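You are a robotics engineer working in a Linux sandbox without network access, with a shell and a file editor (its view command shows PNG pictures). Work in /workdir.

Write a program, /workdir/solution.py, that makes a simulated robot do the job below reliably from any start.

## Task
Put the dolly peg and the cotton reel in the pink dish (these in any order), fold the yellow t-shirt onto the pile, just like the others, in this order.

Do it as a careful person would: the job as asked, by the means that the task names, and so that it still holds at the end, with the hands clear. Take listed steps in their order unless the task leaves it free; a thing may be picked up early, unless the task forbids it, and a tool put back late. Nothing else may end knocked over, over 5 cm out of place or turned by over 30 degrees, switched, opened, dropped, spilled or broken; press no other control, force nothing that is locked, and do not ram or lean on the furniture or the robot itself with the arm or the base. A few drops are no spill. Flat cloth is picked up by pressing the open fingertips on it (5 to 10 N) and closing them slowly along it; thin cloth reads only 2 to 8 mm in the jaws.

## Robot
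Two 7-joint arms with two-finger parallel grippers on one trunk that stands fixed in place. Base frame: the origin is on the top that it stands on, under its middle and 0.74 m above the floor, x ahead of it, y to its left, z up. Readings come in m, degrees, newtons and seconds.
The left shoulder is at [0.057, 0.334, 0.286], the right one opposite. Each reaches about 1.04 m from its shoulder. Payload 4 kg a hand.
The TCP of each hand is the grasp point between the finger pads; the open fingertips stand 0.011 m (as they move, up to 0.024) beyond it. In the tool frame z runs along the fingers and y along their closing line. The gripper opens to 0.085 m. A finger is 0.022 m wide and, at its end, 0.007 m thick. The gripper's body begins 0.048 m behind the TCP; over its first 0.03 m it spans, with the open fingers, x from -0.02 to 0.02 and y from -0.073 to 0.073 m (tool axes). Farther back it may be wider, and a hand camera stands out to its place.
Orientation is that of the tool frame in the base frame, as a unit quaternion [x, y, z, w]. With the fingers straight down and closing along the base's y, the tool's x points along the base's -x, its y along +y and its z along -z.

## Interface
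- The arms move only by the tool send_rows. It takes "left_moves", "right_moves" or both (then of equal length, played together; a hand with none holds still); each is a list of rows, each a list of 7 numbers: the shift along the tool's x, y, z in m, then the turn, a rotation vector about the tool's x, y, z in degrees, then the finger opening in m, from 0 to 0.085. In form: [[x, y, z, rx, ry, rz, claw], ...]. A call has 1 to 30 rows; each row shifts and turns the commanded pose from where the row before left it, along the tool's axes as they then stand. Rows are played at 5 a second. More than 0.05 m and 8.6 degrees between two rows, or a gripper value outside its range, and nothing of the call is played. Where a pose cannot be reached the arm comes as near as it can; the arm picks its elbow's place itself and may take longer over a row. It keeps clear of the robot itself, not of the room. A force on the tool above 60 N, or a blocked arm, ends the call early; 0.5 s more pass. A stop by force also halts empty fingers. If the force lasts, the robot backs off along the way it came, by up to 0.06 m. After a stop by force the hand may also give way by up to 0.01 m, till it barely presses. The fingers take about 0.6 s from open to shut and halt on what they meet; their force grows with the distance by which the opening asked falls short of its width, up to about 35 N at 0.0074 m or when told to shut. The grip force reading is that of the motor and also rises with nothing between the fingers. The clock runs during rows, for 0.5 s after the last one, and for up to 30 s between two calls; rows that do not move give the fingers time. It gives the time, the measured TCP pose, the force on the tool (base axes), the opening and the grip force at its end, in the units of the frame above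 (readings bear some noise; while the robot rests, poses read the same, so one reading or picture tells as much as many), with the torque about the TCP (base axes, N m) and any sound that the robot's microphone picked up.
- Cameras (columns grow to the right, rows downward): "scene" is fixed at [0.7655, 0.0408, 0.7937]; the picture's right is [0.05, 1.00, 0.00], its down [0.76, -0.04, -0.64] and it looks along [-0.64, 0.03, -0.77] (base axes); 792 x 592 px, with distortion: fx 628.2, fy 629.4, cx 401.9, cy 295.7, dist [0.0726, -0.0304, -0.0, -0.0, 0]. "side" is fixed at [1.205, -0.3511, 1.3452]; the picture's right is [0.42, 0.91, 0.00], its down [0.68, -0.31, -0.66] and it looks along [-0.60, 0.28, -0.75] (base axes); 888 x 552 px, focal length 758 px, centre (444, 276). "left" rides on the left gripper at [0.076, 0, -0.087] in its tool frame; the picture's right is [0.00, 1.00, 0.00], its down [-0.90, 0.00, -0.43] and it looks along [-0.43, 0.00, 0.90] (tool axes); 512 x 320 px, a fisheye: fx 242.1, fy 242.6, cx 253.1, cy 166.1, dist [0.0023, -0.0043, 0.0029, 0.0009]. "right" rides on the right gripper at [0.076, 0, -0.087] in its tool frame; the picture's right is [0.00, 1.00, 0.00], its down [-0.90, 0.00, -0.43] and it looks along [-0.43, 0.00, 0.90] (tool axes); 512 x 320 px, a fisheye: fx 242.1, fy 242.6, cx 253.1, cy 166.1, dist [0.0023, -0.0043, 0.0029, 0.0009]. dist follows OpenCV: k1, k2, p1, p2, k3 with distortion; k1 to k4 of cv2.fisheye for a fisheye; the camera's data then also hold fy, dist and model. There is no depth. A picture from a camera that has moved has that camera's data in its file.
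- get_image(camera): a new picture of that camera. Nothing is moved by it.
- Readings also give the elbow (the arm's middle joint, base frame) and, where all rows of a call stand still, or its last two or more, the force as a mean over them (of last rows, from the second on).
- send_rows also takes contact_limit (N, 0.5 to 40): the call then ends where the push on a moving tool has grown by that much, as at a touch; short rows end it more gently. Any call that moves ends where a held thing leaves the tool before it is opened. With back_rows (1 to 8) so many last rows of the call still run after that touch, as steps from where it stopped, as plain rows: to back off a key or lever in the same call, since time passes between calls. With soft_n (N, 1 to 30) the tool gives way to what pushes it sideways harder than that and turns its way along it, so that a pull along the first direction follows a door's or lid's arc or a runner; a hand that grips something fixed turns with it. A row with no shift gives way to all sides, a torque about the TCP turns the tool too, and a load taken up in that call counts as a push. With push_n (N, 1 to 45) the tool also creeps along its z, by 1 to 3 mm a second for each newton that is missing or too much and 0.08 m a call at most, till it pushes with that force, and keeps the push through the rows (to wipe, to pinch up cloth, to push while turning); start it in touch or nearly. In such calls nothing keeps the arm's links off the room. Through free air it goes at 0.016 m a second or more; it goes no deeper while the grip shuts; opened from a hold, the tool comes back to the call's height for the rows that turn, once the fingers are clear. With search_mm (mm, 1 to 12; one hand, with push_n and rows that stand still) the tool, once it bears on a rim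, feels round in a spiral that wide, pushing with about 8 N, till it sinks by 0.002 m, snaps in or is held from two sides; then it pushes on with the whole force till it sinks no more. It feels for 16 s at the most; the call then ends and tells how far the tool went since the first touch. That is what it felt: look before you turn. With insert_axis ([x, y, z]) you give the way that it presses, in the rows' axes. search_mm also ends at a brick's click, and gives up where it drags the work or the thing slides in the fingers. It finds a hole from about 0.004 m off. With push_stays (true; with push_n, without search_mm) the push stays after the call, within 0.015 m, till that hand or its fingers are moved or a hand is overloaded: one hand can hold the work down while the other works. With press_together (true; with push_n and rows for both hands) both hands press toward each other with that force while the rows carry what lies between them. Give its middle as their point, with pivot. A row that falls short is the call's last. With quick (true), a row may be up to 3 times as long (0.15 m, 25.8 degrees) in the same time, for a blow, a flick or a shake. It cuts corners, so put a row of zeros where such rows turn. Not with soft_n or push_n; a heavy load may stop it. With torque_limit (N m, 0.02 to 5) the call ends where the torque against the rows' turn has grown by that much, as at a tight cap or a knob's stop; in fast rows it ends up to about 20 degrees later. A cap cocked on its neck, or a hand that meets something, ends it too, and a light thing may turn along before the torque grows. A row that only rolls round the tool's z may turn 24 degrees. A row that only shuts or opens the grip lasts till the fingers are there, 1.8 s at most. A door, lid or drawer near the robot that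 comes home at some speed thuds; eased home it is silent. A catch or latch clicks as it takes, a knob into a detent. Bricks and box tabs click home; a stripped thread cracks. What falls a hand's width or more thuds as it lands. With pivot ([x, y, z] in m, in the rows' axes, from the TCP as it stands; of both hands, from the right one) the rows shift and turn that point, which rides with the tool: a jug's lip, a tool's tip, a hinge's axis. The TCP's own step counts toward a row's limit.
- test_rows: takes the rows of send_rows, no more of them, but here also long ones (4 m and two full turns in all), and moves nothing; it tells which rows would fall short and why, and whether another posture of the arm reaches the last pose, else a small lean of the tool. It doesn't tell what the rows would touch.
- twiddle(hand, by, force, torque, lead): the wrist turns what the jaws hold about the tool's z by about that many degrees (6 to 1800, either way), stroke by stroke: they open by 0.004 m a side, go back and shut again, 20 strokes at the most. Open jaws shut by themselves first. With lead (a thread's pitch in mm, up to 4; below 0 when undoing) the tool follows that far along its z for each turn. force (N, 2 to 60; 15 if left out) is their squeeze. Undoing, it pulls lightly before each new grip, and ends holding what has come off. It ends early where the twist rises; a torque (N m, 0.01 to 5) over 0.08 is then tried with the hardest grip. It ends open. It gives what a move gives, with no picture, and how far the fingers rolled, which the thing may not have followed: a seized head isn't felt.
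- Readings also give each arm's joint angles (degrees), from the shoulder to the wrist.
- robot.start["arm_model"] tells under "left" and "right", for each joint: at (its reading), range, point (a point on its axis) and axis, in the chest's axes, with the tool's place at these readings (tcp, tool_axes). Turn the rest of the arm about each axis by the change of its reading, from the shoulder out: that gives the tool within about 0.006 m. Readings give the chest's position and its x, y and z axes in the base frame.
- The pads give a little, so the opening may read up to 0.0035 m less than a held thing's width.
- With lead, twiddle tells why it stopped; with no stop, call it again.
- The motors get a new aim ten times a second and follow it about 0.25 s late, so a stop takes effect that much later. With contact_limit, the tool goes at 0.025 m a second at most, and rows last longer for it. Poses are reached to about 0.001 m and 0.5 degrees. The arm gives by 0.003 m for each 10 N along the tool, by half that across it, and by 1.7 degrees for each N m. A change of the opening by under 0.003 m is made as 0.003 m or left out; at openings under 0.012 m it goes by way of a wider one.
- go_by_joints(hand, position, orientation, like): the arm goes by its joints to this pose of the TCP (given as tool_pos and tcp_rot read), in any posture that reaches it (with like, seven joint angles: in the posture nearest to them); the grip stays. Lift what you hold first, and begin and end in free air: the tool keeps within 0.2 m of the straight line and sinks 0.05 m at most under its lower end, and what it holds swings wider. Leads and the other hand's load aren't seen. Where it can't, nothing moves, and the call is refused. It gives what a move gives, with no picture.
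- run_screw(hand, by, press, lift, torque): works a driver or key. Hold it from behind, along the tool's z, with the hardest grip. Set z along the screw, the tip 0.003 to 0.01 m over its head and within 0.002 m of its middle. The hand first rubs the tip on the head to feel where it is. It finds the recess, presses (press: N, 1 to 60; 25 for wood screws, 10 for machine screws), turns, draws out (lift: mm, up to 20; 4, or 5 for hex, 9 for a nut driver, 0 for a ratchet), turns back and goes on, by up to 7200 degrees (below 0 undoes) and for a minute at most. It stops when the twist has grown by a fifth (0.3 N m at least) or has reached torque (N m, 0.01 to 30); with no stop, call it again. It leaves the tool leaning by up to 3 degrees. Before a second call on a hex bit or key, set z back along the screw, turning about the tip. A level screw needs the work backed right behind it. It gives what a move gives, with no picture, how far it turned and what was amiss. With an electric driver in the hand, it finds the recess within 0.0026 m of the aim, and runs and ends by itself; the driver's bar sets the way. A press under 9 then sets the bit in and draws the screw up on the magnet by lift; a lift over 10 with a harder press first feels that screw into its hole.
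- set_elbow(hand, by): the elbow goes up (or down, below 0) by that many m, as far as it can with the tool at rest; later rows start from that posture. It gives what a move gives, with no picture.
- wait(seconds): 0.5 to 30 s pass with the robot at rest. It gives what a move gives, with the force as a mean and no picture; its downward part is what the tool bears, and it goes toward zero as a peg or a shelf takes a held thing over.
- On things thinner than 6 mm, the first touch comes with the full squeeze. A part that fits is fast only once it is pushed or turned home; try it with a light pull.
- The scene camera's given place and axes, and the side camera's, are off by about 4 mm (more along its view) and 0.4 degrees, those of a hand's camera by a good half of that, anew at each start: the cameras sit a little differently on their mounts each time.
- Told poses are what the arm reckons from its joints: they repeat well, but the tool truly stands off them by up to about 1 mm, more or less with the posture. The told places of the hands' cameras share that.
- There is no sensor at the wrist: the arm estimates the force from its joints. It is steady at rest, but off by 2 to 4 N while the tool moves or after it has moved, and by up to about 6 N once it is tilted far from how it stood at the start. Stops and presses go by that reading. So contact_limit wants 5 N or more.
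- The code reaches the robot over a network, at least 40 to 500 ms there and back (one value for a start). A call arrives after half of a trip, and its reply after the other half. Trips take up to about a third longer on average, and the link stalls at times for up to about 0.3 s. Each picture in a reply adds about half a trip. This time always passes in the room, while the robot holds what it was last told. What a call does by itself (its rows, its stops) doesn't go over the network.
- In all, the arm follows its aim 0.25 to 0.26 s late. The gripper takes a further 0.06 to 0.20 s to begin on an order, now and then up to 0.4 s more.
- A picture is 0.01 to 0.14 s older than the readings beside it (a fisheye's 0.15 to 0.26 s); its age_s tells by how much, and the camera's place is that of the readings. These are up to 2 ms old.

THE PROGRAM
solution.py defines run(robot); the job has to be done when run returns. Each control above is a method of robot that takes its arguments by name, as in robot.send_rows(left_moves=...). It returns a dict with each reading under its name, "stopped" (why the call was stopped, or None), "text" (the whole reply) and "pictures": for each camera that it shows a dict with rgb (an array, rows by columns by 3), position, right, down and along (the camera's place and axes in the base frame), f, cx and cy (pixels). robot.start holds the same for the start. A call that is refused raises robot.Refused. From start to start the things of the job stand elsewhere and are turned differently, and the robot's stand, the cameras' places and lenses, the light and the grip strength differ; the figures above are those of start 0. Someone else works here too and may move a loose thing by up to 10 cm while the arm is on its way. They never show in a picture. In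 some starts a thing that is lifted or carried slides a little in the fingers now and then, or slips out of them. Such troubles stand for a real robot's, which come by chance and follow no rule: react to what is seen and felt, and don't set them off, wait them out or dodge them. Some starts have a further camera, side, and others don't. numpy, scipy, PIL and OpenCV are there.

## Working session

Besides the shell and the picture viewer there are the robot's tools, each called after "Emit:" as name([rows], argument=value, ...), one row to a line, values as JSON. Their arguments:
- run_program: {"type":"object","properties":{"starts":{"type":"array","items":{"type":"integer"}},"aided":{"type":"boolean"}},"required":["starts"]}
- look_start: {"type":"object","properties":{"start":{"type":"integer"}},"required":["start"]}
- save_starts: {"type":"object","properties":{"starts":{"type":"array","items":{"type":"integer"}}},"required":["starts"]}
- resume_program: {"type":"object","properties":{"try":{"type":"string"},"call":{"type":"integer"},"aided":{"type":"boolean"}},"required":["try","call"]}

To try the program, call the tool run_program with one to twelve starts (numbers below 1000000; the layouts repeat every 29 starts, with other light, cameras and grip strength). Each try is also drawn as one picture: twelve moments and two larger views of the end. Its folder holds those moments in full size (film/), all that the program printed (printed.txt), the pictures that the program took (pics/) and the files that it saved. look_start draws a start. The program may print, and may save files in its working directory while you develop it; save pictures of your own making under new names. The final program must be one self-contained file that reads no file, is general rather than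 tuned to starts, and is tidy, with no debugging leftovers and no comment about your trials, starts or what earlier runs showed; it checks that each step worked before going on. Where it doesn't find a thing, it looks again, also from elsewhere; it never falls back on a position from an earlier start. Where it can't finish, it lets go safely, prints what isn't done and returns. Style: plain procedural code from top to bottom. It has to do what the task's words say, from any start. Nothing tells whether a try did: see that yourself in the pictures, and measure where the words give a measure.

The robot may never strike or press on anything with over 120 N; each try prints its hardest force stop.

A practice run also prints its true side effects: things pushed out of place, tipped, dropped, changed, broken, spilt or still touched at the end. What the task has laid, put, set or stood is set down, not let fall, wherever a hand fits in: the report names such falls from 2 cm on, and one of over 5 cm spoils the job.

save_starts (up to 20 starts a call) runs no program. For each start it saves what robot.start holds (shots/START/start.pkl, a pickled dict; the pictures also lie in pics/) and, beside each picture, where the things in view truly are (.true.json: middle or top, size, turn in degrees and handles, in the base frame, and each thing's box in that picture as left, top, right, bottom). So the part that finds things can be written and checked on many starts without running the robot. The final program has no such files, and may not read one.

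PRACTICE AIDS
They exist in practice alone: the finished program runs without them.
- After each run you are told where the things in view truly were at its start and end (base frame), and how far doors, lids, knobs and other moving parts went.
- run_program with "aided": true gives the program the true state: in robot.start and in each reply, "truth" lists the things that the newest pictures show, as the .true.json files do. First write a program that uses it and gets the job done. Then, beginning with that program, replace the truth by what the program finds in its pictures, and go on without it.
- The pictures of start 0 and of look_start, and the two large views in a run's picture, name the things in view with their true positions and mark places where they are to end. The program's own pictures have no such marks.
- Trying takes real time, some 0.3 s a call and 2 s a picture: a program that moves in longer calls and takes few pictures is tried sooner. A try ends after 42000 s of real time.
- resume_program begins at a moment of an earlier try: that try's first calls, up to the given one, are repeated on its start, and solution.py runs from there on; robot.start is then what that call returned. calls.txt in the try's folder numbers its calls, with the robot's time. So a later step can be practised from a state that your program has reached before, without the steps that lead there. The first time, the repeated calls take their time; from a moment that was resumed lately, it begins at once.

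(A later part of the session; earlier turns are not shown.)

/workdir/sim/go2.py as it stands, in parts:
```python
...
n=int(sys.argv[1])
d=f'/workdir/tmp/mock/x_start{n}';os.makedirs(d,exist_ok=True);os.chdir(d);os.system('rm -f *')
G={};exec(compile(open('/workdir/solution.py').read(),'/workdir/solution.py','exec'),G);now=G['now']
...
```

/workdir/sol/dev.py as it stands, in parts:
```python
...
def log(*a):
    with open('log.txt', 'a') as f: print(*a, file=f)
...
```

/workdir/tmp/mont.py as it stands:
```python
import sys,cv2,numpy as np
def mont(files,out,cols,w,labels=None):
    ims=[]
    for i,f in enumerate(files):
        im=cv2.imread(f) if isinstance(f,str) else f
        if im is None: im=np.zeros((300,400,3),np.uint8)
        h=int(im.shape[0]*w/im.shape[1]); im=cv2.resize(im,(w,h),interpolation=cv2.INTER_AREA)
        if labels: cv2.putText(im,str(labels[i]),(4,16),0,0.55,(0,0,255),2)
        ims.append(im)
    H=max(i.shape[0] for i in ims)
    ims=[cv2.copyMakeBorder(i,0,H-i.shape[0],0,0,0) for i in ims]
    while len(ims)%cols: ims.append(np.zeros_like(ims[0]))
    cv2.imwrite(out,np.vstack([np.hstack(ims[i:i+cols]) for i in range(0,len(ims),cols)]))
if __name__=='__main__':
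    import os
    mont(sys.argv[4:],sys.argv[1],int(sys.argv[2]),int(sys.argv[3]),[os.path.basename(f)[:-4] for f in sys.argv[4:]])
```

```bash
cd /workdir/runs/013_start2; ls v* | tr '\n' ' '; python - <<'E'
import sys;sys.path.insert(0,'/workdir/tmp')
import cv2,glob,numpy as np
from mont import mont
fs=sorted(glob.glob('v*.png'))
sel=[f for f in fs if 7<=int(f[1:3])<=16]
ims=[]
for f in sel:
    a=cv2.imread(f)
    if 'top' in f: a=a[70:-70,70:-70] 
    else: print(f,a.shape); a=a[120:440,170:620]
    a=cv2.resize(a,None,fx=450/a.shape[1],fy=450/a.shape[1],interpolation=cv2.INTER_CUBIC);cv2.putText(a,f,(3,14),0,.5,(255,0,255),1);ims.append(a)
mont(ims,'/workdir/tmp/o.png',4,450)
E
grep -n "SHOW\|^1[2-7][0-9] " -A0 log.txt | sed -n 1,200p | grep -v "^--" | awk -F: '{print $2 $3 $4 $5 $6 $7 $8}' | grep SHOW | sed -n 7,16p | cut -c1-300
```

```text
v01_trail_cam.png v01_trail_top.png v02_trail_cam.png v02_trail_top.png v03_trail_cam.png v03_trail_top.png v04_side_cam.png v04_side_top.png v05_laid_cam.png v06_down_cam.png v07_side_cam.png v07_side_top.png v08_down_cam.png v09_folded_cam.png v09_folded_top.png v10_down_cam.png v11_folded_cam.png v11_folded_top.png v12_lifted_cam.png v12_lifted_top.png v13_over_cam.png v14_down_cam.png v15_end_cam.png v15_end_top.png v16_trail_cam.png v16_trail_top.png v17_trail_cam.png v17_trail_top.png v18_trail_cam.png v18_trail_top.png v19_side_cam.png v19_side_top.png v20_side_top.png v21_trail_cam.png v21_trail_top.png v22_trail_cam.png v22_trail_top.png v07_side_cam.png (592, 792, 3)
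v08_down_cam.png (592, 792, 3)
v09_folded_cam.png (592, 792, 3)
v10_down_cam.png (592, 792, 3)
v11_folded_cam.png (592, 792, 3)
v12_lifted_cam.png (592, 792, 3)
v13_over_cam.png (592, 792, 3)
v14_down_cam.png (592, 792, 3)
v15_end_cam.png (592, 792, 3)
v16_trail_cam.png (592, 792, 3)
SHOW side -1 0.72 0.06 0.331 {'centre' [0.271, -0.368, 0.006], 'own_corners' [[0.219, -0.168, 0.019], [0.335, -0.124, 0.013], [0.495, -0.438, 0.01], [0.303, -0.511, 0.017]], 'neck' [0.266, -0.557, 0.002], 'lies_open' 0.69, 'top_z' 0.033}
SHOW down {'centre' [0.317, -0.371, 0.008], 'own_corners' [[0.295, -0.166, 0.02], [0.36, -0.133, 0.025], [0.317, -0.47, 0.014], [0.359, -0.51, 0.019]], 'neck' [0.337, -0.557, 0.002], 'lies_open' 0.49, 'top_z' 0.038}
SHOW folded 0.180 0.412 0.96 {'centre' [0.318, -0.37, 0.008], 'own_corners' [[0.295, -0.166, 0.02], [0.349, -0.134, 0.015], [0.319, -0.466, 0.021], [0.362, -0.51, 0.02]], 'neck' [0.337, -0.557, 0.002], 'lies_open' 0.5, 'top_z' 0.036}
SHOW down {'centre' [0.31, -0.223, 0.014], 'own_corners' [[0.329, -0.29, 0.029], [0.372, -0.263, 0.026], [0.311, -0.246, 0.018], [0.352, -0.286, 0.016]], 'neck' [0.327, -0.334, 0.002], 'lies_open' 0.26, 'top_z' 0.054}
SHOW folded 0.190 0.208 0.98 {'centre' [0.306, -0.223, 0.014], 'own_corners' [[0.296, -0.31, 0.009], [0.359, -0.314, 0.033], [0.305, -0.238, 0.019], [0.348, -0.286, 0.017]], 'neck' [0.321, -0.335, 0.002], 'lies_open' 0.28, 'top_z' 0.052}
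SHOW lifted 103 545 {'centre' [0.325, -0.166, 0.044], 'own_corners' [[0.235, -0.212, 0.086], [0.338, -0.191, 0.115], [0.334, -0.195, 0.029], [0.378, -0.202, 0.072]], 'neck' [0.4, -0.25, 0.055], 'lies_open' 0.21, 'top_z' 0.124}
SHOW over {'centre' [0.402, 0.107, 0.14], 'own_corners' [[0.476, 0.017, 0.259], [0.413, 0.114, 0.254], [0.428, 0.119, 0.148], [0.484, 0.084, 0.006]], 'neck' [0.435, 0.158, 0.163], 'lies_open' 0.14, 'top_z' 0.273}
SHOW down {'centre' [0.333, 0.066, 0.045], 'own_corners' [[0.311, -0.05, 0.092], [0.27, 0.029, 0.073], [0.333, 0.035, 0.05], [0.481, 0.094, 0.006]], 'neck' [0.322, 0.09, 0.078], 'lies_open' 0.3, 'top_z' 0.097}
SHOW end 0.196 0.249 0.88 {'centre' [0.333, 0.066, 0.043], 'own_corners' [[0.299, -0.08, 0.064], [0.237, -0.007, 0.065], [0.333, 0.034, 0.049], [0.481, 0.094, 0.006]], 'neck' [0.33, 0.097, 0.078], 'lies_open' 0.34, 'top_z' 0.103}
SHOW trail 0.390 {'centre' [0.337, -0.397, 0.017], 'own_corners' [[0.289, -0.586, 0.02], [0.327, -0.536, 0.002], [0.274, -0.301, 0.001], [0.385, -0.271, 0.021]], 'neck' [0.391, -0.255, 0.002], 'lies_open' 0.37, 'top_z' 0.072}
```

View /workdir/tmp/o.png

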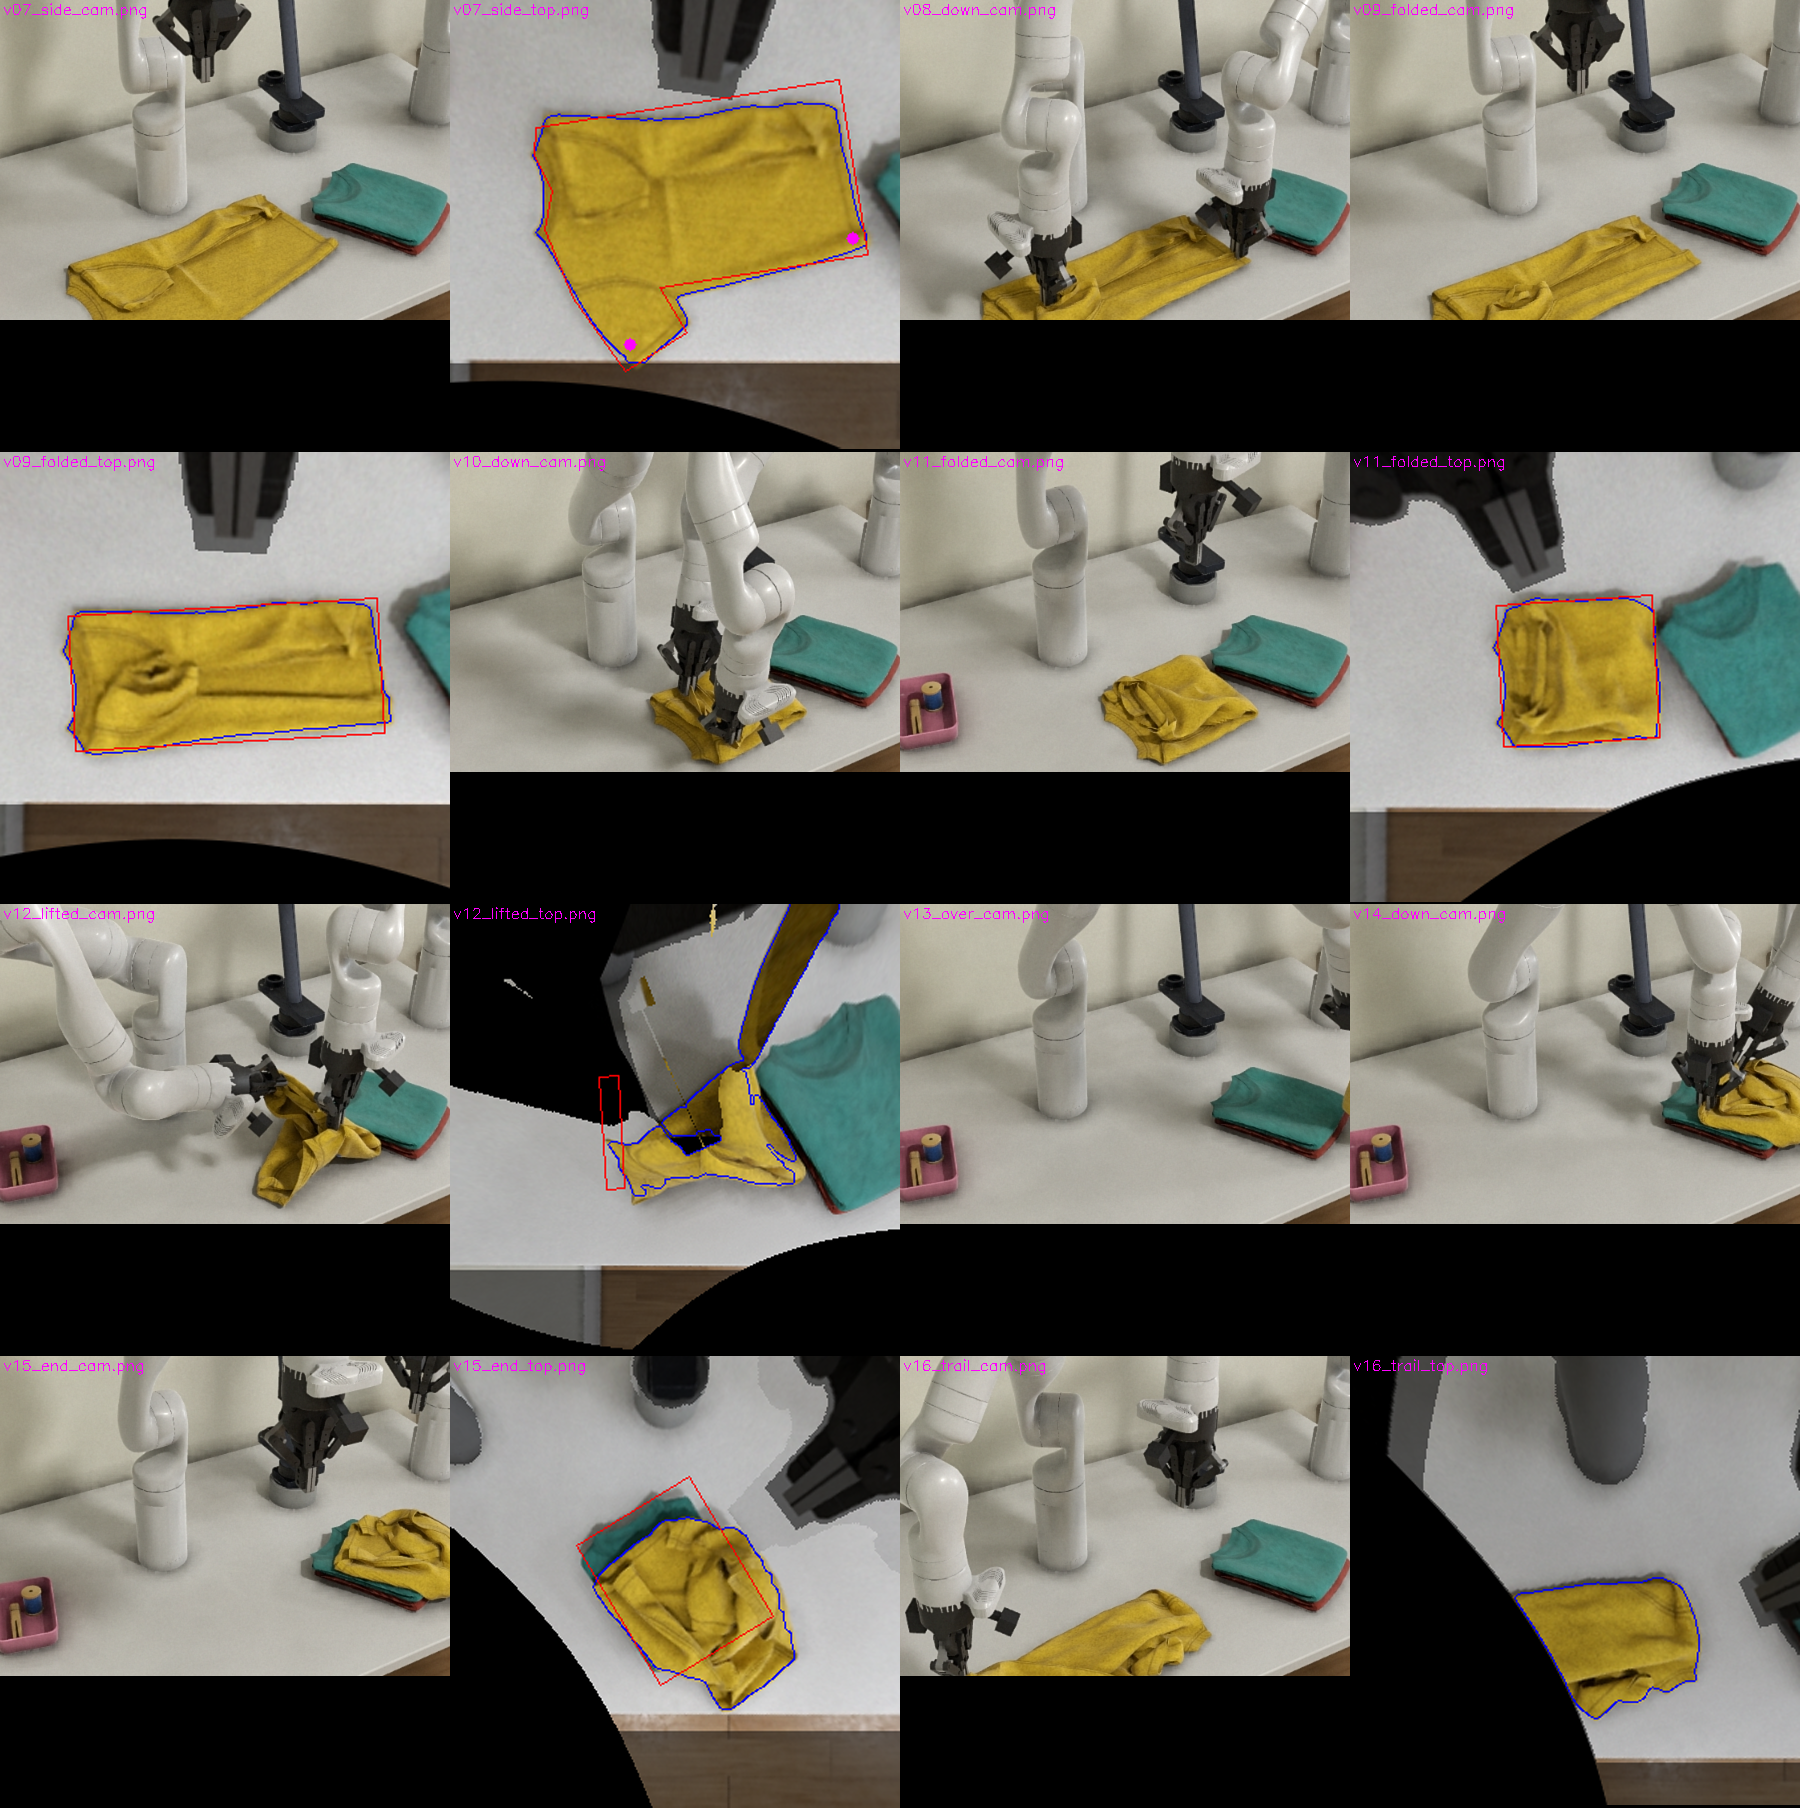

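```bash
cd /workdir/runs; for b in $(ls | cut -c1-3 | sort -u); do echo "$b: $(ls -d ${b}_* | wc -l) runs: $(ls ${b}_*/v*_*.png 2>/dev/null | sed 's/.*v[0-9]*_//; s/_\(cam\|top\).png//' | sort | uniq -c | awk '{printf "%s:%s ",$2,$1}')"; done; sed -n '/^155 /,/^170 /p' 013_start2/log.txt | cut -c1-220; grep "^pair" 013_start2/log.txt
```

```text
003: 1 runs: 
004: 1 runs: 
005: 12 runs: 
006: 10 runs: diag_scene.png:10 diag_side.png:10 hang_scene.png:10 hang_side.png:10 laid2_scene.png:10 laid2_side.png:10 laid_left.png:10 laid_scene.png:10 
007: 1 runs: 
008: 1 runs: 
009: 12 runs: 
010: 9 runs: 
011: 12 runs: diag:24 end:2 failed:11 hang:10 laid:20 one:18 over:1 packet:6 strip:16 trail:24 
012: 12 runs: failed:2 hang:31 laid:30 look:130 packet:2 strip:6 trail:50 
013: 12 runs: down:10 end:2 folded:4 laid:7 lifted:2 over:1 side:254 trail:198 
155 t=344.2 real=5863 pinch/put_on_pile/fold_shirt {'right_moves': 16, 'left_moves': 16}
      l [0.3852, -0.2749, 0.0403] F[-0.9, 0.5, -0.2] o0.0548 g0.0 q[50, 68, -1, 44, -25, 71, -90]
      r [0.247, -0.2958, 0.0386] F[0.2, 0.4, 0.7] o0.0556 g0.0 q[-11, 35, -2, 136, -21, 32, 2]
156 t=352.4 real=6340 pinch/put_on_pile/fold_shirt {'right_moves': 4, 'left_moves': 4, 'push_n': 8}
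      l [0.3782, -0.2814, 0.0309] F[-4.3, 0.2, 10.4] o0.0064 g17.0 q[51, 69, -1, 44, -25, 70, -90]
      r [0.2453, -0.2916, 0.0324] F[3.1, 2.2, 8.5] o0.0068 g14.1 q[-11, 36, -3, 137, -22, 30, 2]
157 t=354.6 real=6471 carry/put_on_pile/fold_shirt {'right_moves': 8, 'left_moves': 8}
      l [0.3727, -0.1681, 0.1277] F[-1.2, -1.9, 1.7] o0.0052 g28.9 q[59, 46, 6, 71, -7, 63, -76]
      r [0.239, -0.2006, 0.1159] F[2.8, -1.3, 0.5] o0.006 g13.0 q[-52, 56, -28, 136, -34, 46, 51]
158 t=0.0 real=6478 take_picture/put_on_pile/fold_shirt {'camera': 'left'}
159 t=0.0 real=6487 take_picture/put_on_pile/fold_shirt {'camera': 'right'}
160 t=0.0 real=6501 show/put_on_pile/fold_shirt {'camera': 'scene'}
SHOW lifted 103 545 {'centre': [0.325, -0.166, 0.044], 'own_corners': [[0.235, -0.212, 0.086], [0.338, -0.191, 0.115], [0.334, -0.195, 0.029], [0.378, -0.202, 0.072]], 'neck': [0.4, -0.25, 0.055], 'lies_open': 0.21, 'top
161 t=361.3 real=6778 carry/put_on_pile/fold_shirt {'right_moves': 27, 'left_moves': 27}
      l [0.3798, 0.1397, 0.2701] F[2.2, -1.5, -0.1] o0.0048 g28.9 q[46, 12, 26, 102, -14, 69, -136]
      r [0.4508, 0.0073, 0.2667] F[0.1, 0.6, -0.7] o0.006 g13.0 q[1, 30, -36, 88, -12, 58, 95]
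162 t=0.0 real=6783 show/put_on_pile/fold_shirt {'camera': 'scene'}
SHOW over {'centre': [0.402, 0.107, 0.14], 'own_corners': [[0.476, 0.017, 0.259], [0.413, 0.114, 0.254], [0.428, 0.119, 0.148], [0.484, 0.084, 0.006]], 'neck': [0.435, 0.158, 0.163], 'lies_open': 0.14, 'top_z': 0.273}
163 t=364.6 real=6940 carry/lay_down/put_on_pile {'right_moves': 12, 'left_moves': 12}
      l [0.2363, 0.0565, 0.0838] F[2.0, -0.4, 1.2] o0.0048 g29.1 q[36, 24, -2, 137, -58, 23, -105]
      r [0.3067, -0.0721, 0.0865] F[0.4, 1.9, 0.6] o0.006 g12.6 q[22, 29, -24, 122, 9, 30, 71]
164 t=0.0 real=6946 show/lay_down/put_on_pile/fold_shirt {'camera': 'scene'}
SHOW down {'centre': [0.333, 0.066, 0.045], 'own_corners': [[0.311, -0.05, 0.092], [0.27, 0.029, 0.073], [0.333, 0.035, 0.05], [0.481, 0.094, 0.006]], 'neck': [0.322, 0.09, 0.078], 'lies_open': 0.3, 'top_z': 0.097}
165 t=365.9 real=7006 let_go/lay_down/put_on_pile {'left_moves': 1, 'right_moves': 1}
      l [0.2361, 0.0565, 0.0838] F[0.8, -0.3, 0.5] o0.03 g0.0 q[37, 24, -1, 136, -57, 24, -106]
      r [0.3078, -0.0724, 0.0865] F[0.1, -0.7, 0.6] o0.03 g0.1 q[21, 29, -24, 122, 8, 30, 72]
166 t=367.1 real=7050 let_go/lay_down/put_on_pile {'left_moves': 3, 'right_moves': 3}
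      l [0.2423, 0.0715, 0.1942] F[1.0, 0.1, 0.7] o0.03 g0.0 q[43, 6, 10, 128, -31, 45, -133]
      r [0.3102, -0.0772, 0.1967] F[0.1, 1.9, -1.0] o0.03 g0.0 q[14, 16, -31, 113, 1, 51, 77]
167 t=372.4 real=7079 look_over/lies_neatly/fold_shirt {'left_moves': 23, 'right_moves': 23}
      l [0.2979, -0.0026, 0.3233] F[1.1, -0.8, -0.8] o0.0 g23.2 q[44, 14, -13, 87, 4, 79, -3]
      r [0.5408, -0.3386, 0.384] F[0.3, -0.2, 1.5] o0.0 g23.1 q[0, 24, 3, 62, -1, 94, -2]
168 t=0.0 real=7080 take_picture/look_over/lies_neatly/fold_shirt {'camera': 'left'}
169 t=374.3 real=7085 look_over/lies_neatly/fold_shirt {'left_moves': 2, 'right_moves': 2}
      l [0.2711, 0.0493, 0.325] F[0.2, 0.3, 0.4] o0.0 g23.7 q[41, 6, -13, 96, 1, 77, -1]
      r [0.4604, -0.3006, 0.3841] F[-0.1, 0.2, 1.0] o0.0 g22.6 q[5, 12, 1, 79, 0, 89, -6]
170 t=0.0 real=7087 take_picture/look_over/lies_neatly/fold_shirt {'camera': 'left'}
pair 0.03 right [ 0.448 -0.28   0.008 -0.681  0.     0.   ] -> [ 0.291 -0.501  0.018 -1.571] left [ 0.159 -0.167  0.008 -0.681  0.     0.   ] -> [ 0.201 -0.176  0.018 -1.571]
pair 0.07 right [ 0.471 -0.435  0.008 -1.433  0.     0.   ] -> [ 0.309 -0.47   0.018 -1.433] left [ 0.328 -0.137  0.008 -1.433  0.     0.   ] -> [ 0.361 -0.145  0.018 -1.433]
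pair 0.24 left [ 0.246 -0.178  0.01  -0.203  0.342 -0.07 ] -> [ 0.249 -0.283  0.024 -0.   ] right [ 0.367 -0.154  0.01   0.059 -0.139 -0.008] -> [ 0.385 -0.275  0.024  0.059]
pair 1.14 right [ 0.24  -0.288  0.012 -0.465 -0.334  0.268] -> [ 0.305 -0.07   0.062  2.121] left [ 0.378 -0.28   0.012  0.844 -0.346 -0.253] -> [0.233 0.048 0.062 2.121]
```

```bash
cd /workdir; cat sim/t2.py | head -60; echo ------; cat sim/t1.py | head -40; echo -----; cat sim/t3.py | head -60; ls tmp/*.py tmp/sol0* -d; cat sim/cloth.py | head -120
```

```text
from mock import *
from mont import mont
exec(open('/workdir/tmp/lib0.py').read())
import lib0
def tips(robot,**kw):
    go(robot,**{h:([(np.array(p)+[0,0,.024],hd,g) for p,hd,g in W] if h in HANDS else W) for h,W in kw.items()})
def pin(robot,w=.04,**kw):
    tips(robot,**{h:[([*p,.05],hd,w),([*p,.006],hd,w)] for h,(p,hd) in kw.items()})
    note(robot.send_rows(**{h+'_moves':[[0]*6+[g] for g in (w,w/2,0)] for h in kw},push_n=8))
    for h in kw: S['g'][h]=0
def arc(a,b,hgt,n=6,z=.012):
    a,b=np.array(a),np.array(b);return [[*(a+(b-a)*(1-np.cos(t))/2),z*t/np.pi+.003+hgt*np.sin(t)] for t in np.linspace(0,np.pi,n+1)[1:]]
def letgo(robot,hs):
    go(robot,**{h:[(None,None,.03)] for h in hs});go(robot,**{h:[(pose(h)[0]+[0,0,.1],None,None)] for h in hs})
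if __name__=='__main__':
  F=[]
  for c in (.013,.017):
    m=Mock(0,c=c);m.flat([.3,-.2],90);init(m);load_model(m.start)
    jump(m,'left',[.4,.2,.2],ori(0));jump(m,'right',[.4,-.2,.2],ori(0));m.frame()
    at=lambda u,v:np.array([.3+u,-.2+v])
    for sg in(-1,1):
        a,b=at(sg*.14,.405),at(sg*.235,.09)
        pin(m,left=(a,0),right=(b,0))
        tips(m,left=[(p,0,0) for p in arc(a,at(sg*.02,.405),.05)],right=[(p,0,0) for p in arc(b,at(-sg*.05,.09),.12)]);letgo(m,HANDS)
    go(m,right=[([.3,-.35,.3],0,None)])
    a=at(0,.395);pin(m,left=(a,90));tips(m,left=[(p,90,0) for p in arc(a,at(0,.035),.15,z=.03)]);letgo(m,['left'])
    a=at(0,.045);pin(m,left=(a,90))
    tips(m,left=[([*at(0,.09),.12],90,0),([*at(0,.2),.26],60,0),([.39,.3,.34],0,0),([.39,.537,.33],0,0)])
    tips(m,left=[([.39,.537,.24],0,0),([.33,.537,.21],0,0),([.25,.537,.15],0,0),([.18,.537,.07],0,0)]);letgo(m,['left']);m.wait(1);m.film.append(m.view(el=89,f=900))
    f=m.film;F+=[f[i] for i in (2,3,5,8,10,14,16,19,-4,-1)]
  mont(F,'/workdir/tmp/a.png',5,400)
------
from cloth import *; import time
ims=[]
for cc in (.015,.022):
  c=Cloth(cc);print(c.n,len(c.T));c.boxes([([0,0,-.02],[1,1,.02],0)])
  def mv(ids,to,T):
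    t=time.time();p=c.X[ids,:3].copy();n=int(T/.02)
    for k in range(n): c.advance(5,ids,p+np.array(to)*(k+1)/n)
    print(T,round(time.time()-t,2),c.nar.get('nc'),c.X[:,2].min(),c.X[:,2].max())
  i=c.at(.24,.085);ids=np.where(np.linalg.norm(c.U-c.U[i],axis=1)<.016)[0]
  mv(ids,[-.2,0,.6],3);mv(ids,[0,0,0],1);ims.append(draw(c,view=(1,0,.1)))
  mv(ids,[0,0,-.1],.5);mv(ids,[0,-.4,-.45],3);ims.append(draw(c))
  mv(ids,[0,.2,.55],3);mv(ids,[0.03,0,-.55],3);mv([],[0,0,0],1);ims.append(draw(c));ims.append(draw(c,view=(1,0,.4)))
cv2.imwrite('../tmp/a.png',np.vstack([np.hstack(ims[:4]),np.hstack(ims[4:])]))
-----
import sys,time,numpy as np,cv2
sys.path[:0]=['/workdir/sim','/workdir/tmp']
from cloth import *
mode=sys.argv[1];C=float(sys.argv[2])
def roll(s,z,at,r):
    a=np.clip((s-at)/r,0,np.pi);rest=np.maximum(s-at-np.pi*r,0);R=r-z
    return np.where(s>at,at+R*np.sin(a)-rest,s),np.where(s>at,r-R*np.cos(a),z)
c=Cloth(C,.6,.6);U=c.U
c.boxes([([0,0,-.02],[2,2,.02],0),([.5,0,.021],[.1085,.088,.021],0)])
u,v=U[:,0].copy(),U[:,1].copy();z=0*u
u,z=roll(u,z,.083,.004);u,z=roll(-u,z,.08,.0075)
v,z=roll(v,z,.17 if mode=='sling' else .198,.019)
c.X[:,0]=v;c.X[:,1]=u;c.X[:,2]=z+.002;c.advance(400)
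F=[]
def snap():
    m=c.X[:,:3].mean(0);F.append(np.vstack([draw(c,230,m,(0,-1,.1),650),draw(c,230,m,(1,0,.1),650),draw(c,230,m,(-1,0,.1),650),draw(c,230,m,(0.01,0,1),650)]))
snap();X=c.X[:,:3].astype(float)
if mode=='sling':
    at=.235;ids=np.where((abs(abs(U[:,0])-.06)<.013)&(abs(U[:,1]-at)<.011))[0];d=at+.0
    b=U[ids,1]-at
    loc=np.c_[b*.3*-1,X[ids,1],.011-abs(b)];p=np.array([X[ids,0].mean(),0,.012])
    L=.225
    path=[(p[0]-.03,.08),(p[0]-.1,.2),(p[0]-.15,.32),(.3,.32),(.5+.1085+.02,.32),(.5+.1085+.02,.255),(.55,.24),(.48,.19),(.43,.125),(.5-.1085+.01,.062)]
    path=[(p[0]-.03,.08),(p[0]-.1,.2),(p[0]-.15,.32),(.2,.32),(.5-.1085-.02,.32),(.5-.1085-.02,.255),(.45,.24),(.52,.19),(.57,.125),(.5+.1085-.01,.062)]
    # flip: collar half must end on top -> lay towards -x
    path=[(p[0]-.03,.08),(p[0]-.1,.2),(p[0]-.15,.32),(.3,.32),(.5+.1085+.02,.32),(.5+.1085+.02,.255),(.55,.24),(.48,.19),(.43,.125),(.5-.1085+.01,.062)]
else:
    win=(abs(abs(X[:,1])-.06)<.013)&(X[:,0]<.056)
    if mode=='flap': win&=~((abs(U[:,0])<.083)&(U[:,1]<.2))
    ids=np.where(win)[0];b=X[ids,0]-.028
    lay=np.minimum(X[ids,2],.02)
    loc=np.c_[b*.15+np.sign(b)*lay*.25,X[ids,1],.028-abs(b)+lay*.3];p=np.array([.028,0,.004])
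    path=[(.05,.08),(.12,.18),(.17,.27),(.3,.27),(.5-.1085-.03,.27),(.5-.1085-.03,.185),(.43,.165),(.49,.127),(.53,.082),(.5+.1085-.056,.062)]
c.advance(200,ids,p+loc);snap()
for k,(x,z) in enumerate(path):
    q=np.array([x,0,z]);n=int(max(np.linalg.norm(q-p)/.15,.3)/.004);c.advance(n,ids,q+loc);p=q
    if k in(1,2,4,6,8,9): snap()
c.advance(400);snap();print(mode,C,c.X[:,:3].min(0),c.X[:,:3].max(0))
cv2.imwrite(f'../tmp/t3_{mode}_{C}.png',np.hstack(F))
tmp/cal.py
tmp/cam.py
tmp/clean.py
tmp/crop.py
tmp/d.py
tmp/ev.py
tmp/feas.py
tmp/feas2.py
tmp/fl.py
tmp/fs.py
tmp/fs2.py
tmp/grid.py
tmp/kin.py
tmp/lay.py
tmp/layouts.py
tmp/ld.py
tmp/lib0.py
tmp/mkdata.py
tmp/mont.py
tmp/mv.py
tmp/piles.py
tmp/pin.py
tmp/sol012
tmp/t.py
tmp/tr.py
import numpy as np,cv2
from scipy.spatial import Delaunay,cKDTree
from jit import Jit
HALF=np.array([(0,.018),(.03,.013),(.05,0),(.146,.022),(.255,.076),(.215,.166),(.15,.14),(.15,.42)])
def _narrow():
    nc=0
    for k in range(nvt):
        i0=IVT[2*k];j=3*IVT[2*k+1];i1=IT[j];i2=IT[j+1];i3=IT[j+2]
        a=X[i1];e=X[i2]-a;f=X[i3]-a;p=X[i0]-a
        ee=dot(e,e);ef=dot(e,f);ff=dot(f,f);pe=dot(p,e);pf=dot(p,f);d=1./(ee*ff-ef*ef+1e-14)
        s=(ff*pe-ef*pf)*d;t=(ee*pf-ef*pe)*d
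        if s<-.05 or t<-.05 or s+t>1.05: continue
        r=p-e*s-f*t;l=sqrt(dot(r,r)+1e-14)
        if l<reach and nc<nmax:
            j=4*nc;IC[j]=i0;IC[j+1]=i1;IC[j+2]=i2;IC[j+3]=i3;CW[nc]=ex+ey*(s+t-1.)-ez*s-ew*t;CN[nc]=r/l;nc+=1
    for k in range(nee):
        j=2*IEE[2*k];i0=IE[j];i1=IE[j+1];j=2*IEE[2*k+1];i2=IE[j];i3=IE[j+1]
        e=X[i1]-X[i0];f=X[i3]-X[i2];p=X[i0]-X[i2]
        ee=dot(e,e);ef=dot(e,f);ff=dot(f,f);pe=dot(p,e);pf=dot(p,f)
        s=min(max((ef*pf-pe*ff)/(ee*ff-ef*ef+1e-13),0.),1.);t=(ef*s+pf)/ff
        if t<0. or t>1. or s<.001 or s>.999: continue
        r=p+e*s-f*t;l=sqrt(dot(r,r)+1e-14)
        if l<reach and nc<nmax:
            j=4*nc;IC[j]=i0;IC[j+1]=i1;IC[j+2]=i2;IC[j+3]=i3;CW[nc]=ex*(1.-s)+ey*s-ez*(1.-t)-ew*t;CN[nc]=r/l;nc+=1
def _step():
    for ks in range(nsub):
        for i in range(nv):
            P[i]=X[i];X[i]+=(V[i]*damp+g*W[i])*dt
        for k in range(ng):
            i=IG[k];X[i]=P[i]+GD[k]
        for k in range(nb):
            j=4*k;i0=IB[j];i1=IB[j+1];i2=IB[j+2];i3=IB[j+3];w=BK[k];a=lane(w,0);b=lane(w,1);c=lane(w,2);d=lane(w,3)
            r=X[i0]*a+X[i1]*b+X[i2]*c+X[i3]*d
            r=(r+(r-P[i0]*a-P[i1]*b-P[i2]*c-P[i3]*d)*bdamp)*BS[k]
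            X[i0]-=r*a*W[i0];X[i1]-=r*b*W[i1];X[i2]-=r*c*W[i2];X[i3]-=r*d*W[i3]
        for k in range(ne):
            i0=IE[2*k];i1=IE[2*k+1];r=X[i1]-X[i0];l=sqrt(dot(r,r)+1e-14);a=W[i0];b=W[i1]
            r=r*((l-EL[k])/(l*(a+b+soft)));X[i0]+=r*a;X[i1]-=r*b
        for k in range(nc):
            j=4*k;i0=IC[j];i1=IC[j+1];i2=IC[j+2];i3=IC[j+3];w=CW[k];a=lane(w,0);b=lane(w,1);c=lane(w,2);d=lane(w,3);m=CN[k]
            r=X[i0]*a+X[i1]*b+X[i2]*c+X[i3]*d;e=thick-dot(r,m)
            if e>0.:
                e=min(e,.0004);r=r-P[i0]*a-P[i1]*b-P[i2]*c-P[i3]*d;r=r-m*dot(r,m)
                r=(m*e-r*min(1.,muc*min(e,.00005)/sqrt(dot(r,r)+1e-16)))/(a*a*W[i0]+b*b*W[i1]+c*c*W[i2]+d*d*W[i3]+.05)
                X[i0]+=r*a*W[i0];X[i1]+=r*b*W[i1];X[i2]+=r*c*W[i2];X[i3]+=r*d*W[i3]
        for i in range(nv):
            x=X[i]
            if lane(x,2)<.06 and W[i]>0.:
                for k in range(nbox):
                    j=4*k;u=BOX[j+1];v=BOX[j+2];r=x-BOX[j];r=ex*dot(r,u)+ey*dot(r,v)+ez*dot(r,ez);h=BOX[j+3]
                    r=r-min(max(r,-h),h);l=sqrt(dot(r,r)+1e-16);e=.012-l
                    if e>0.:
                        m=(u*lane(r,0)+v*lane(r,1)+ez*lane(r,2))/l;r=x-P[i];r=r-m*dot(r,m)
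                        x=x+m*e-r*min(1.,mut*e/sqrt(dot(r,r)+1e-16))
                X[i]=x
            V[i]=(x-P[i])/dt
def v4(a): a=np.asarray(a,'f4');o=np.zeros((len(a),4),'f4');o[:,:a.shape[1]]=a;return o
def b4(a): return np.repeat(np.asarray(a,'f4')[:,None],4,1)
class Cloth:
    def __init__(s,c=.017,mut=.5,muc=.6,h=.015):
        poly=np.r_[HALF,HALF[:0:-1]*[-1,1]];B=[]
        for a,b in zip(poly,np.roll(poly,-1,0)):
            n=max(1,round(np.linalg.norm(b-a)/h));B+=[a+(b-a)*k/n for k in range(n)]
        pf=poly.astype('f4');ins=lambda p:cv2.pointPolygonTest(pf*1000,(float(p[0]*1000),float(p[1]*1000)),True)/1000
        G=[(x+h/2*(j%2),y) for j,y in enumerate(np.arange(.42,0,-h*.866)) for x in np.arange(-.3,.3,h)]
        U=np.array(B+[p for p in G if ins(p)>.55*h]);T=Delaunay(U).simplices
        ar=lambda T:((U[T[:,1]]-U[T[:,0]])[:,0]*(U[T[:,2]]-U[T[:,0]])[:,1]-(U[T[:,1]]-U[T[:,0]])[:,1]*(U[T[:,2]]-U[T[:,0]])[:,0])/2
        T=T[np.array([ins(U[t].mean(0))>1e-3 for t in T])&(abs(ar(T))>1e-6)];T=np.where((ar(T)<0)[:,None],T[:,::-1],T)
        D={}
        for t in T:
            for k in range(3): D.setdefault(tuple(sorted((t[k],t[(k+1)%3]))),[]).append(t[(k+2)%3])
        keys=list(D);np.random.RandomState(0).shuffle(keys)
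        E=np.array(keys,'i8');IB=np.array([[*e,*D[e]] for e in keys if len(D[e])==2],'i8');K=[];Sg=[];s.dt=dt=.001
        cot=lambda a,b:a@b/abs(a[0]*b[1]-a[1]*b[0]);A0=abs(ar(T)).sum()/len(U)
        for q in IB:
            x=U[q];e0,e1,e2,e3,e4=x[1]-x[0],x[2]-x[0],x[3]-x[0],x[2]-x[1],x[3]-x[1]
            c1,c2,c3,c4=cot(e0,e1),cot(e0,e2),cot(-e0,e3),cot(-e0,e4);k=np.array([c3+c4,c1+c2,-c1-c3,-c2-c4])
            A=(abs(e0[0]*e1[1]-e0[1]*e1[0])+abs(e0[0]*e2[1]-e0[1]*e2[0]))/2;st=c**3*9.81/A/A0*dt*dt
            K.append(k);Sg.append(st/(1+st*k@k*9))
        s.U,s.T,s.E=U,np.ascontiguousarray(T,'i8'),E;n=len(U)
        s.X=v4(np.c_[U,np.full(n,.002)]);s.V=s.X*0;s.W=b4(np.ones(n));s.n=n
        far=lambda A,B:np.linalg.norm(A[:,None]-B[None],axis=2)
        s.okvt=far(U,U[T].mean(1))>.024;M=U[E].mean(1);s.okee=far(M,M)>.025
        nm=40000;com=dict(X=s.X,V=s.V,W=s.W,P=s.X*0,IT=s.T,IE=E,IC=np.zeros(4*nm,'i8'),CW=np.zeros((nm,4),'f4'),CN=np.zeros((nm,4),'f4'),nmax=nm,ex=[1,0,0,0],ey=[0,1,0,0],ez=[0,0,1,0],ew=[0,0,0,1],
          nv=n,ne=len(E),nb=len(IB),IB=IB,BK=v4(K),BS=b4(Sg),EL=b4(np.linalg.norm(U[E[:,0]]-U[E[:,1]],axis=1)),dt=dt,g=[0,0,-9.81*dt,0],damp=.996,bdamp=8.,soft=.1,thick=.0036,reach=.0065,mut=mut,muc=muc,nsub=4,ng=0)
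        s.nar,s.stp=Jit(_narrow),Jit(_step);s.nar.set(**com);s.stp.set(**com);s.ref=None
    def boxes(s,L):
        o=[]
        for c,half,yaw in L: a=np.radians(yaw);o+=[c,[np.cos(a),np.sin(a),0],[-np.sin(a),np.cos(a),0],np.maximum(np.array(half)-.01,0)]
        s.stp.set(BOX=v4(o),nbox=len(L))
    def advance(s,n,ids=(),target=None):
        ids=np.array(ids,'i8');s.W[:]=1;s.W[ids]=0
        s.stp.set(ng=len(ids),IG=ids,GD=v4((target-s.X[ids,:3])/(4*n)) if len(ids) else v4(np.zeros((1,3))))
        for k in range(n):
            X=s.X[:,:3]
            d=None if s.ref is None else X-s.ref
            if d is None or abs(d-(d.max(0)+d.min(0))/2).max()>.003:
                s.ref=X.copy();m=cKDTree(X).sparse_distance_matrix(cKDTree(X[s.T].mean(1)),.0155,output_type='ndarray')
                vt=np.c_[m['i'],m['j']];vt=np.ascontiguousarray(vt[s.okvt[vt[:,0],vt[:,1]]],'i8')
                ee=cKDTree(X[s.E].mean(1)).query_pairs(.015,output_type='ndarray');ee=np.ascontiguousarray(ee[s.okee[ee[:,0],ee[:,1]]],'i8')
                s.nar.set(IVT=vt,nvt=len(vt),IEE=ee,nee=len(ee))
            s.nar();s.stp(nc=s.nar.get('nc'))
    def at(s,u,v): return int(np.argmin(np.linalg.norm(s.U-[u,v],axis=1)))
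def draw(c,size=400,centre=None,view=(0,0,1),scale=650):
    X=c.X[:,:3].astype(float);z=np.array(view,float);z/=np.linalg.norm(z);r=np.array([0,1,0.]) if abs(z[1])<.9 else np.array([1,0,0.]);r-=z*(r@z);r/=np.linalg.norm(r);d=np.cross(r,z)
    X0=X-(X.mean(0) if centre is None else centre);uv=np.c_[X0@r,X0@d]*scale+size/2;im=np.full((size,size,3),210,'u1')
    N=np.cross(X[c.T[:,1]]-X[c.T[:,0]],X[c.T[:,2]]-X[c.T[:,0]]);N/=np.linalg.norm(N,axis=1)[:,None];f=N@z;L=abs(N@(z+.5*r-.3*d))/1.15
    for t in np.argsort((X@z)[c.T].mean(1)): cv2.fillConvexPoly(im,(uv[c.T[t]]*16).astype('i4'),tuple(map(float,np.array((20,190,230) if f[t]>0 else (20,140,230))*(.35+.65*L[t]))),8,4)
    return im
```

```bash
cd /workdir/runs; python - <<'E'
import sys;sys.path.insert(0,'/workdir/tmp')
import cv2,glob,numpy as np
from mont import mont
ims=[]
for f in sorted(glob.glob('01[12]_*/v*_top.png')):
    if any(k in f for k in('strip','packet','end')):
        a=cv2.imread(f)[70:-70,70:-70].copy();cv2.putText(a,f.replace('_start','/').replace('_top.png',''),(3,14),0,.5,(255,0,255),1);ims.append(a)
mont(ims,'/workdir/tmp/o.png',5,360)
E
```

```text
(no output)
```

View /workdir/tmp/o.png

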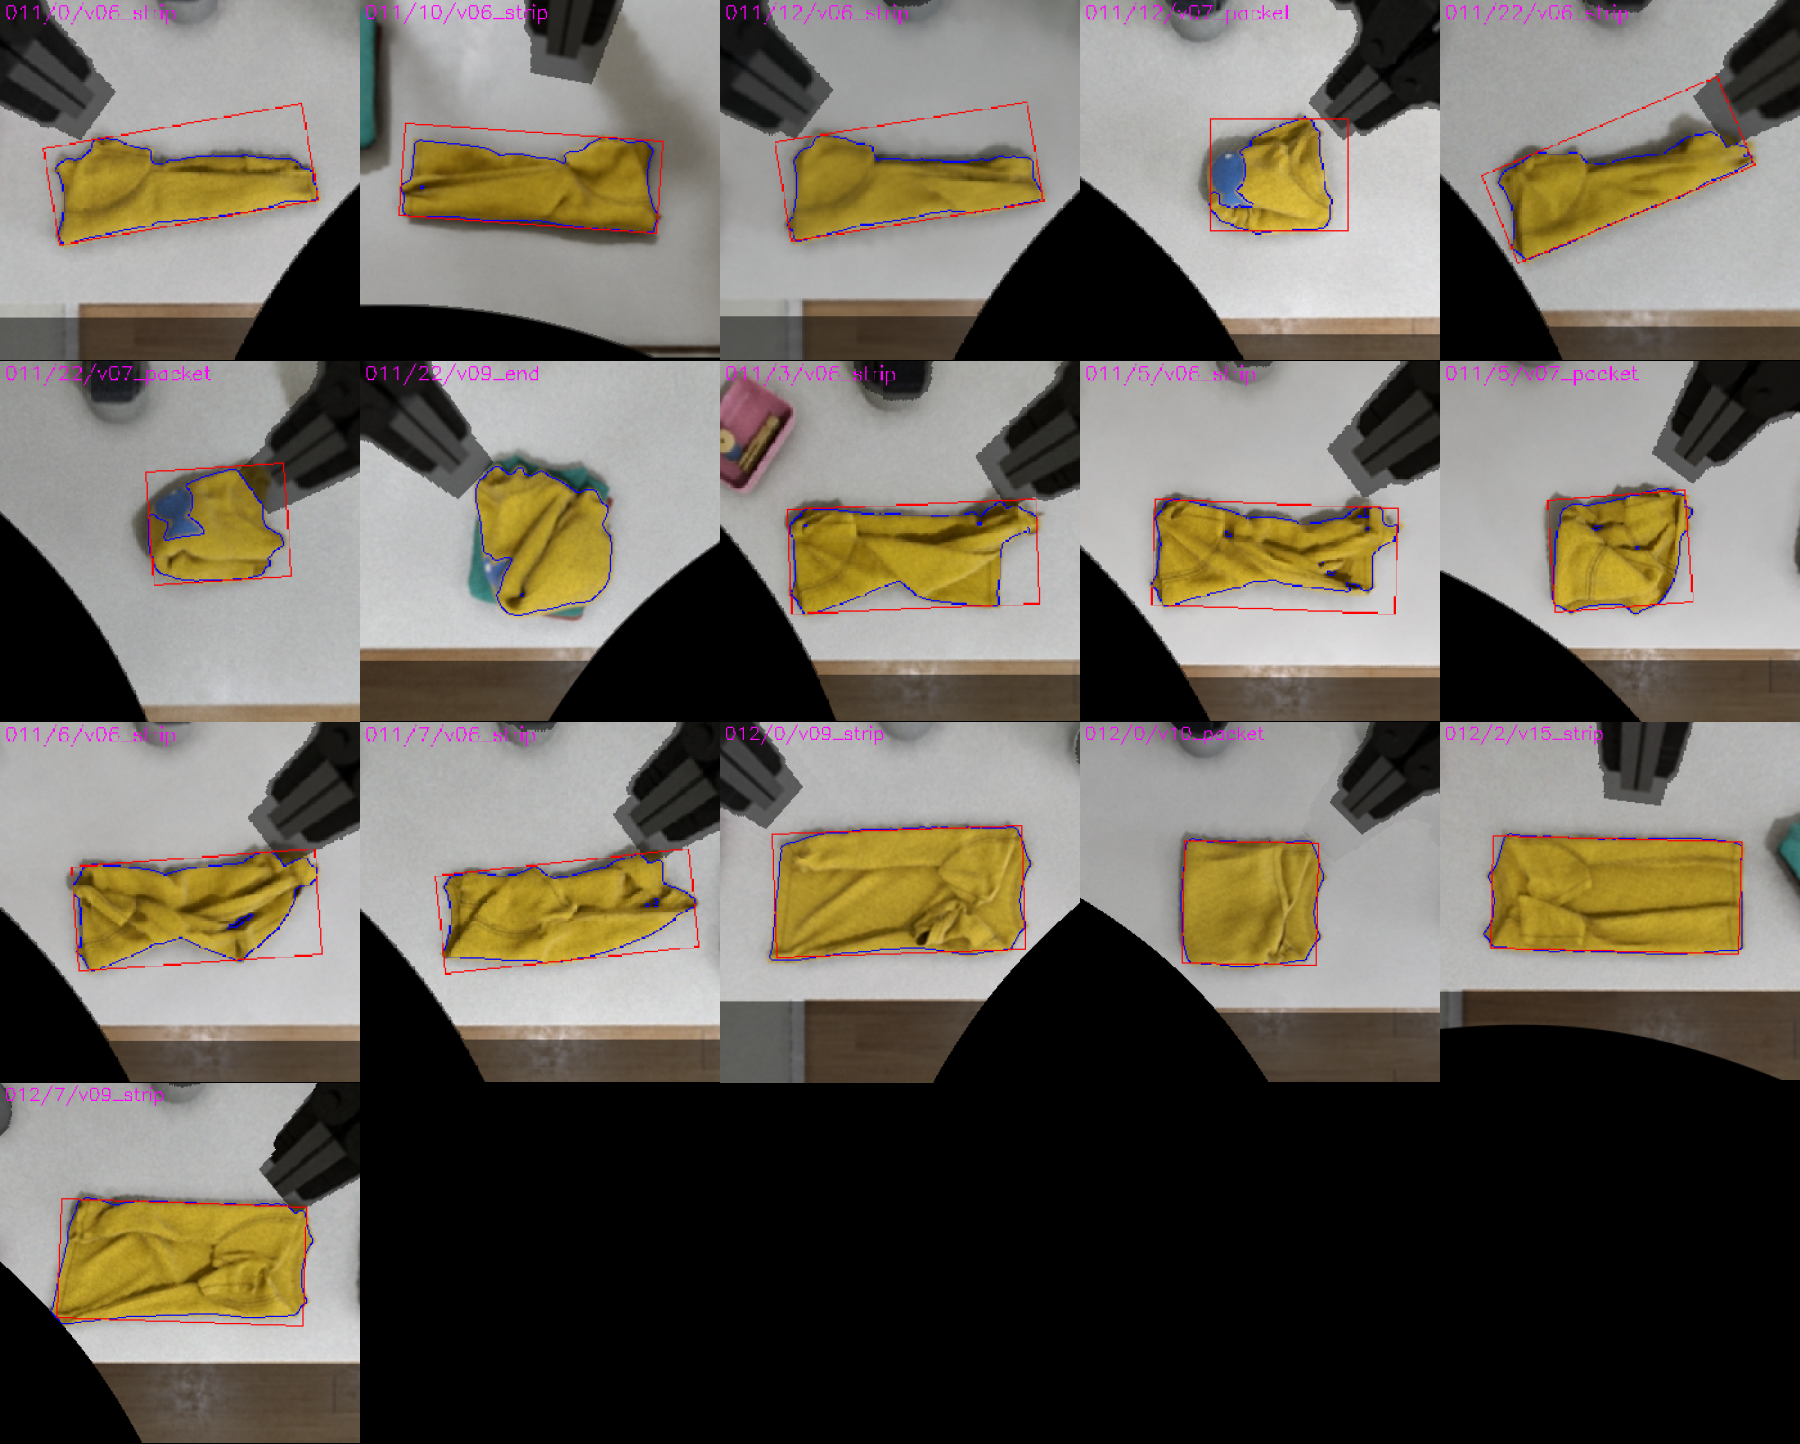

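```bash
cd /workdir/tmp; cat > states.py <<'E'
import sys,glob,re,ast,cv2,numpy as np
from mont import mont
ims=[]
for b in sys.argv[1].split(','):
 for run in sorted(glob.glob(f'/workdir/runs/{b}_start*'),key=lambda s:int(s.split('start')[1])):
    k=0;last=None
    for l in open(run+'/log.txt'):
        if l.startswith('SHOW'):
            k+=1
            if l.split()[1] in('side','look'):
                t=ast.literal_eval(l[l.index('{'):]);P=np.array(t['own_corners']+[t['neck']])
                if last is not None and abs(P-last).max()<.04: continue
                last=P;f=glob.glob(run+'/v%02d_*_top.png'%k)
                if not f or t['lies_open']<.25: continue
                a=cv2.imread(f[0]);lab=a[-24:,:260].copy();a=a[60:-60,60:-60].copy();a[-24:,:260]=lab
                cv2.putText(a,'%s/%s/%d'%(b,run.split('start')[1],k),(3,14),0,.5,(255,0,255),2);ims.append(a)
print(len(ims));mont(ims[int(sys.argv[2]):][:48],'o.png',8,240)
E
python states.py 013 0
```

```text
34
```

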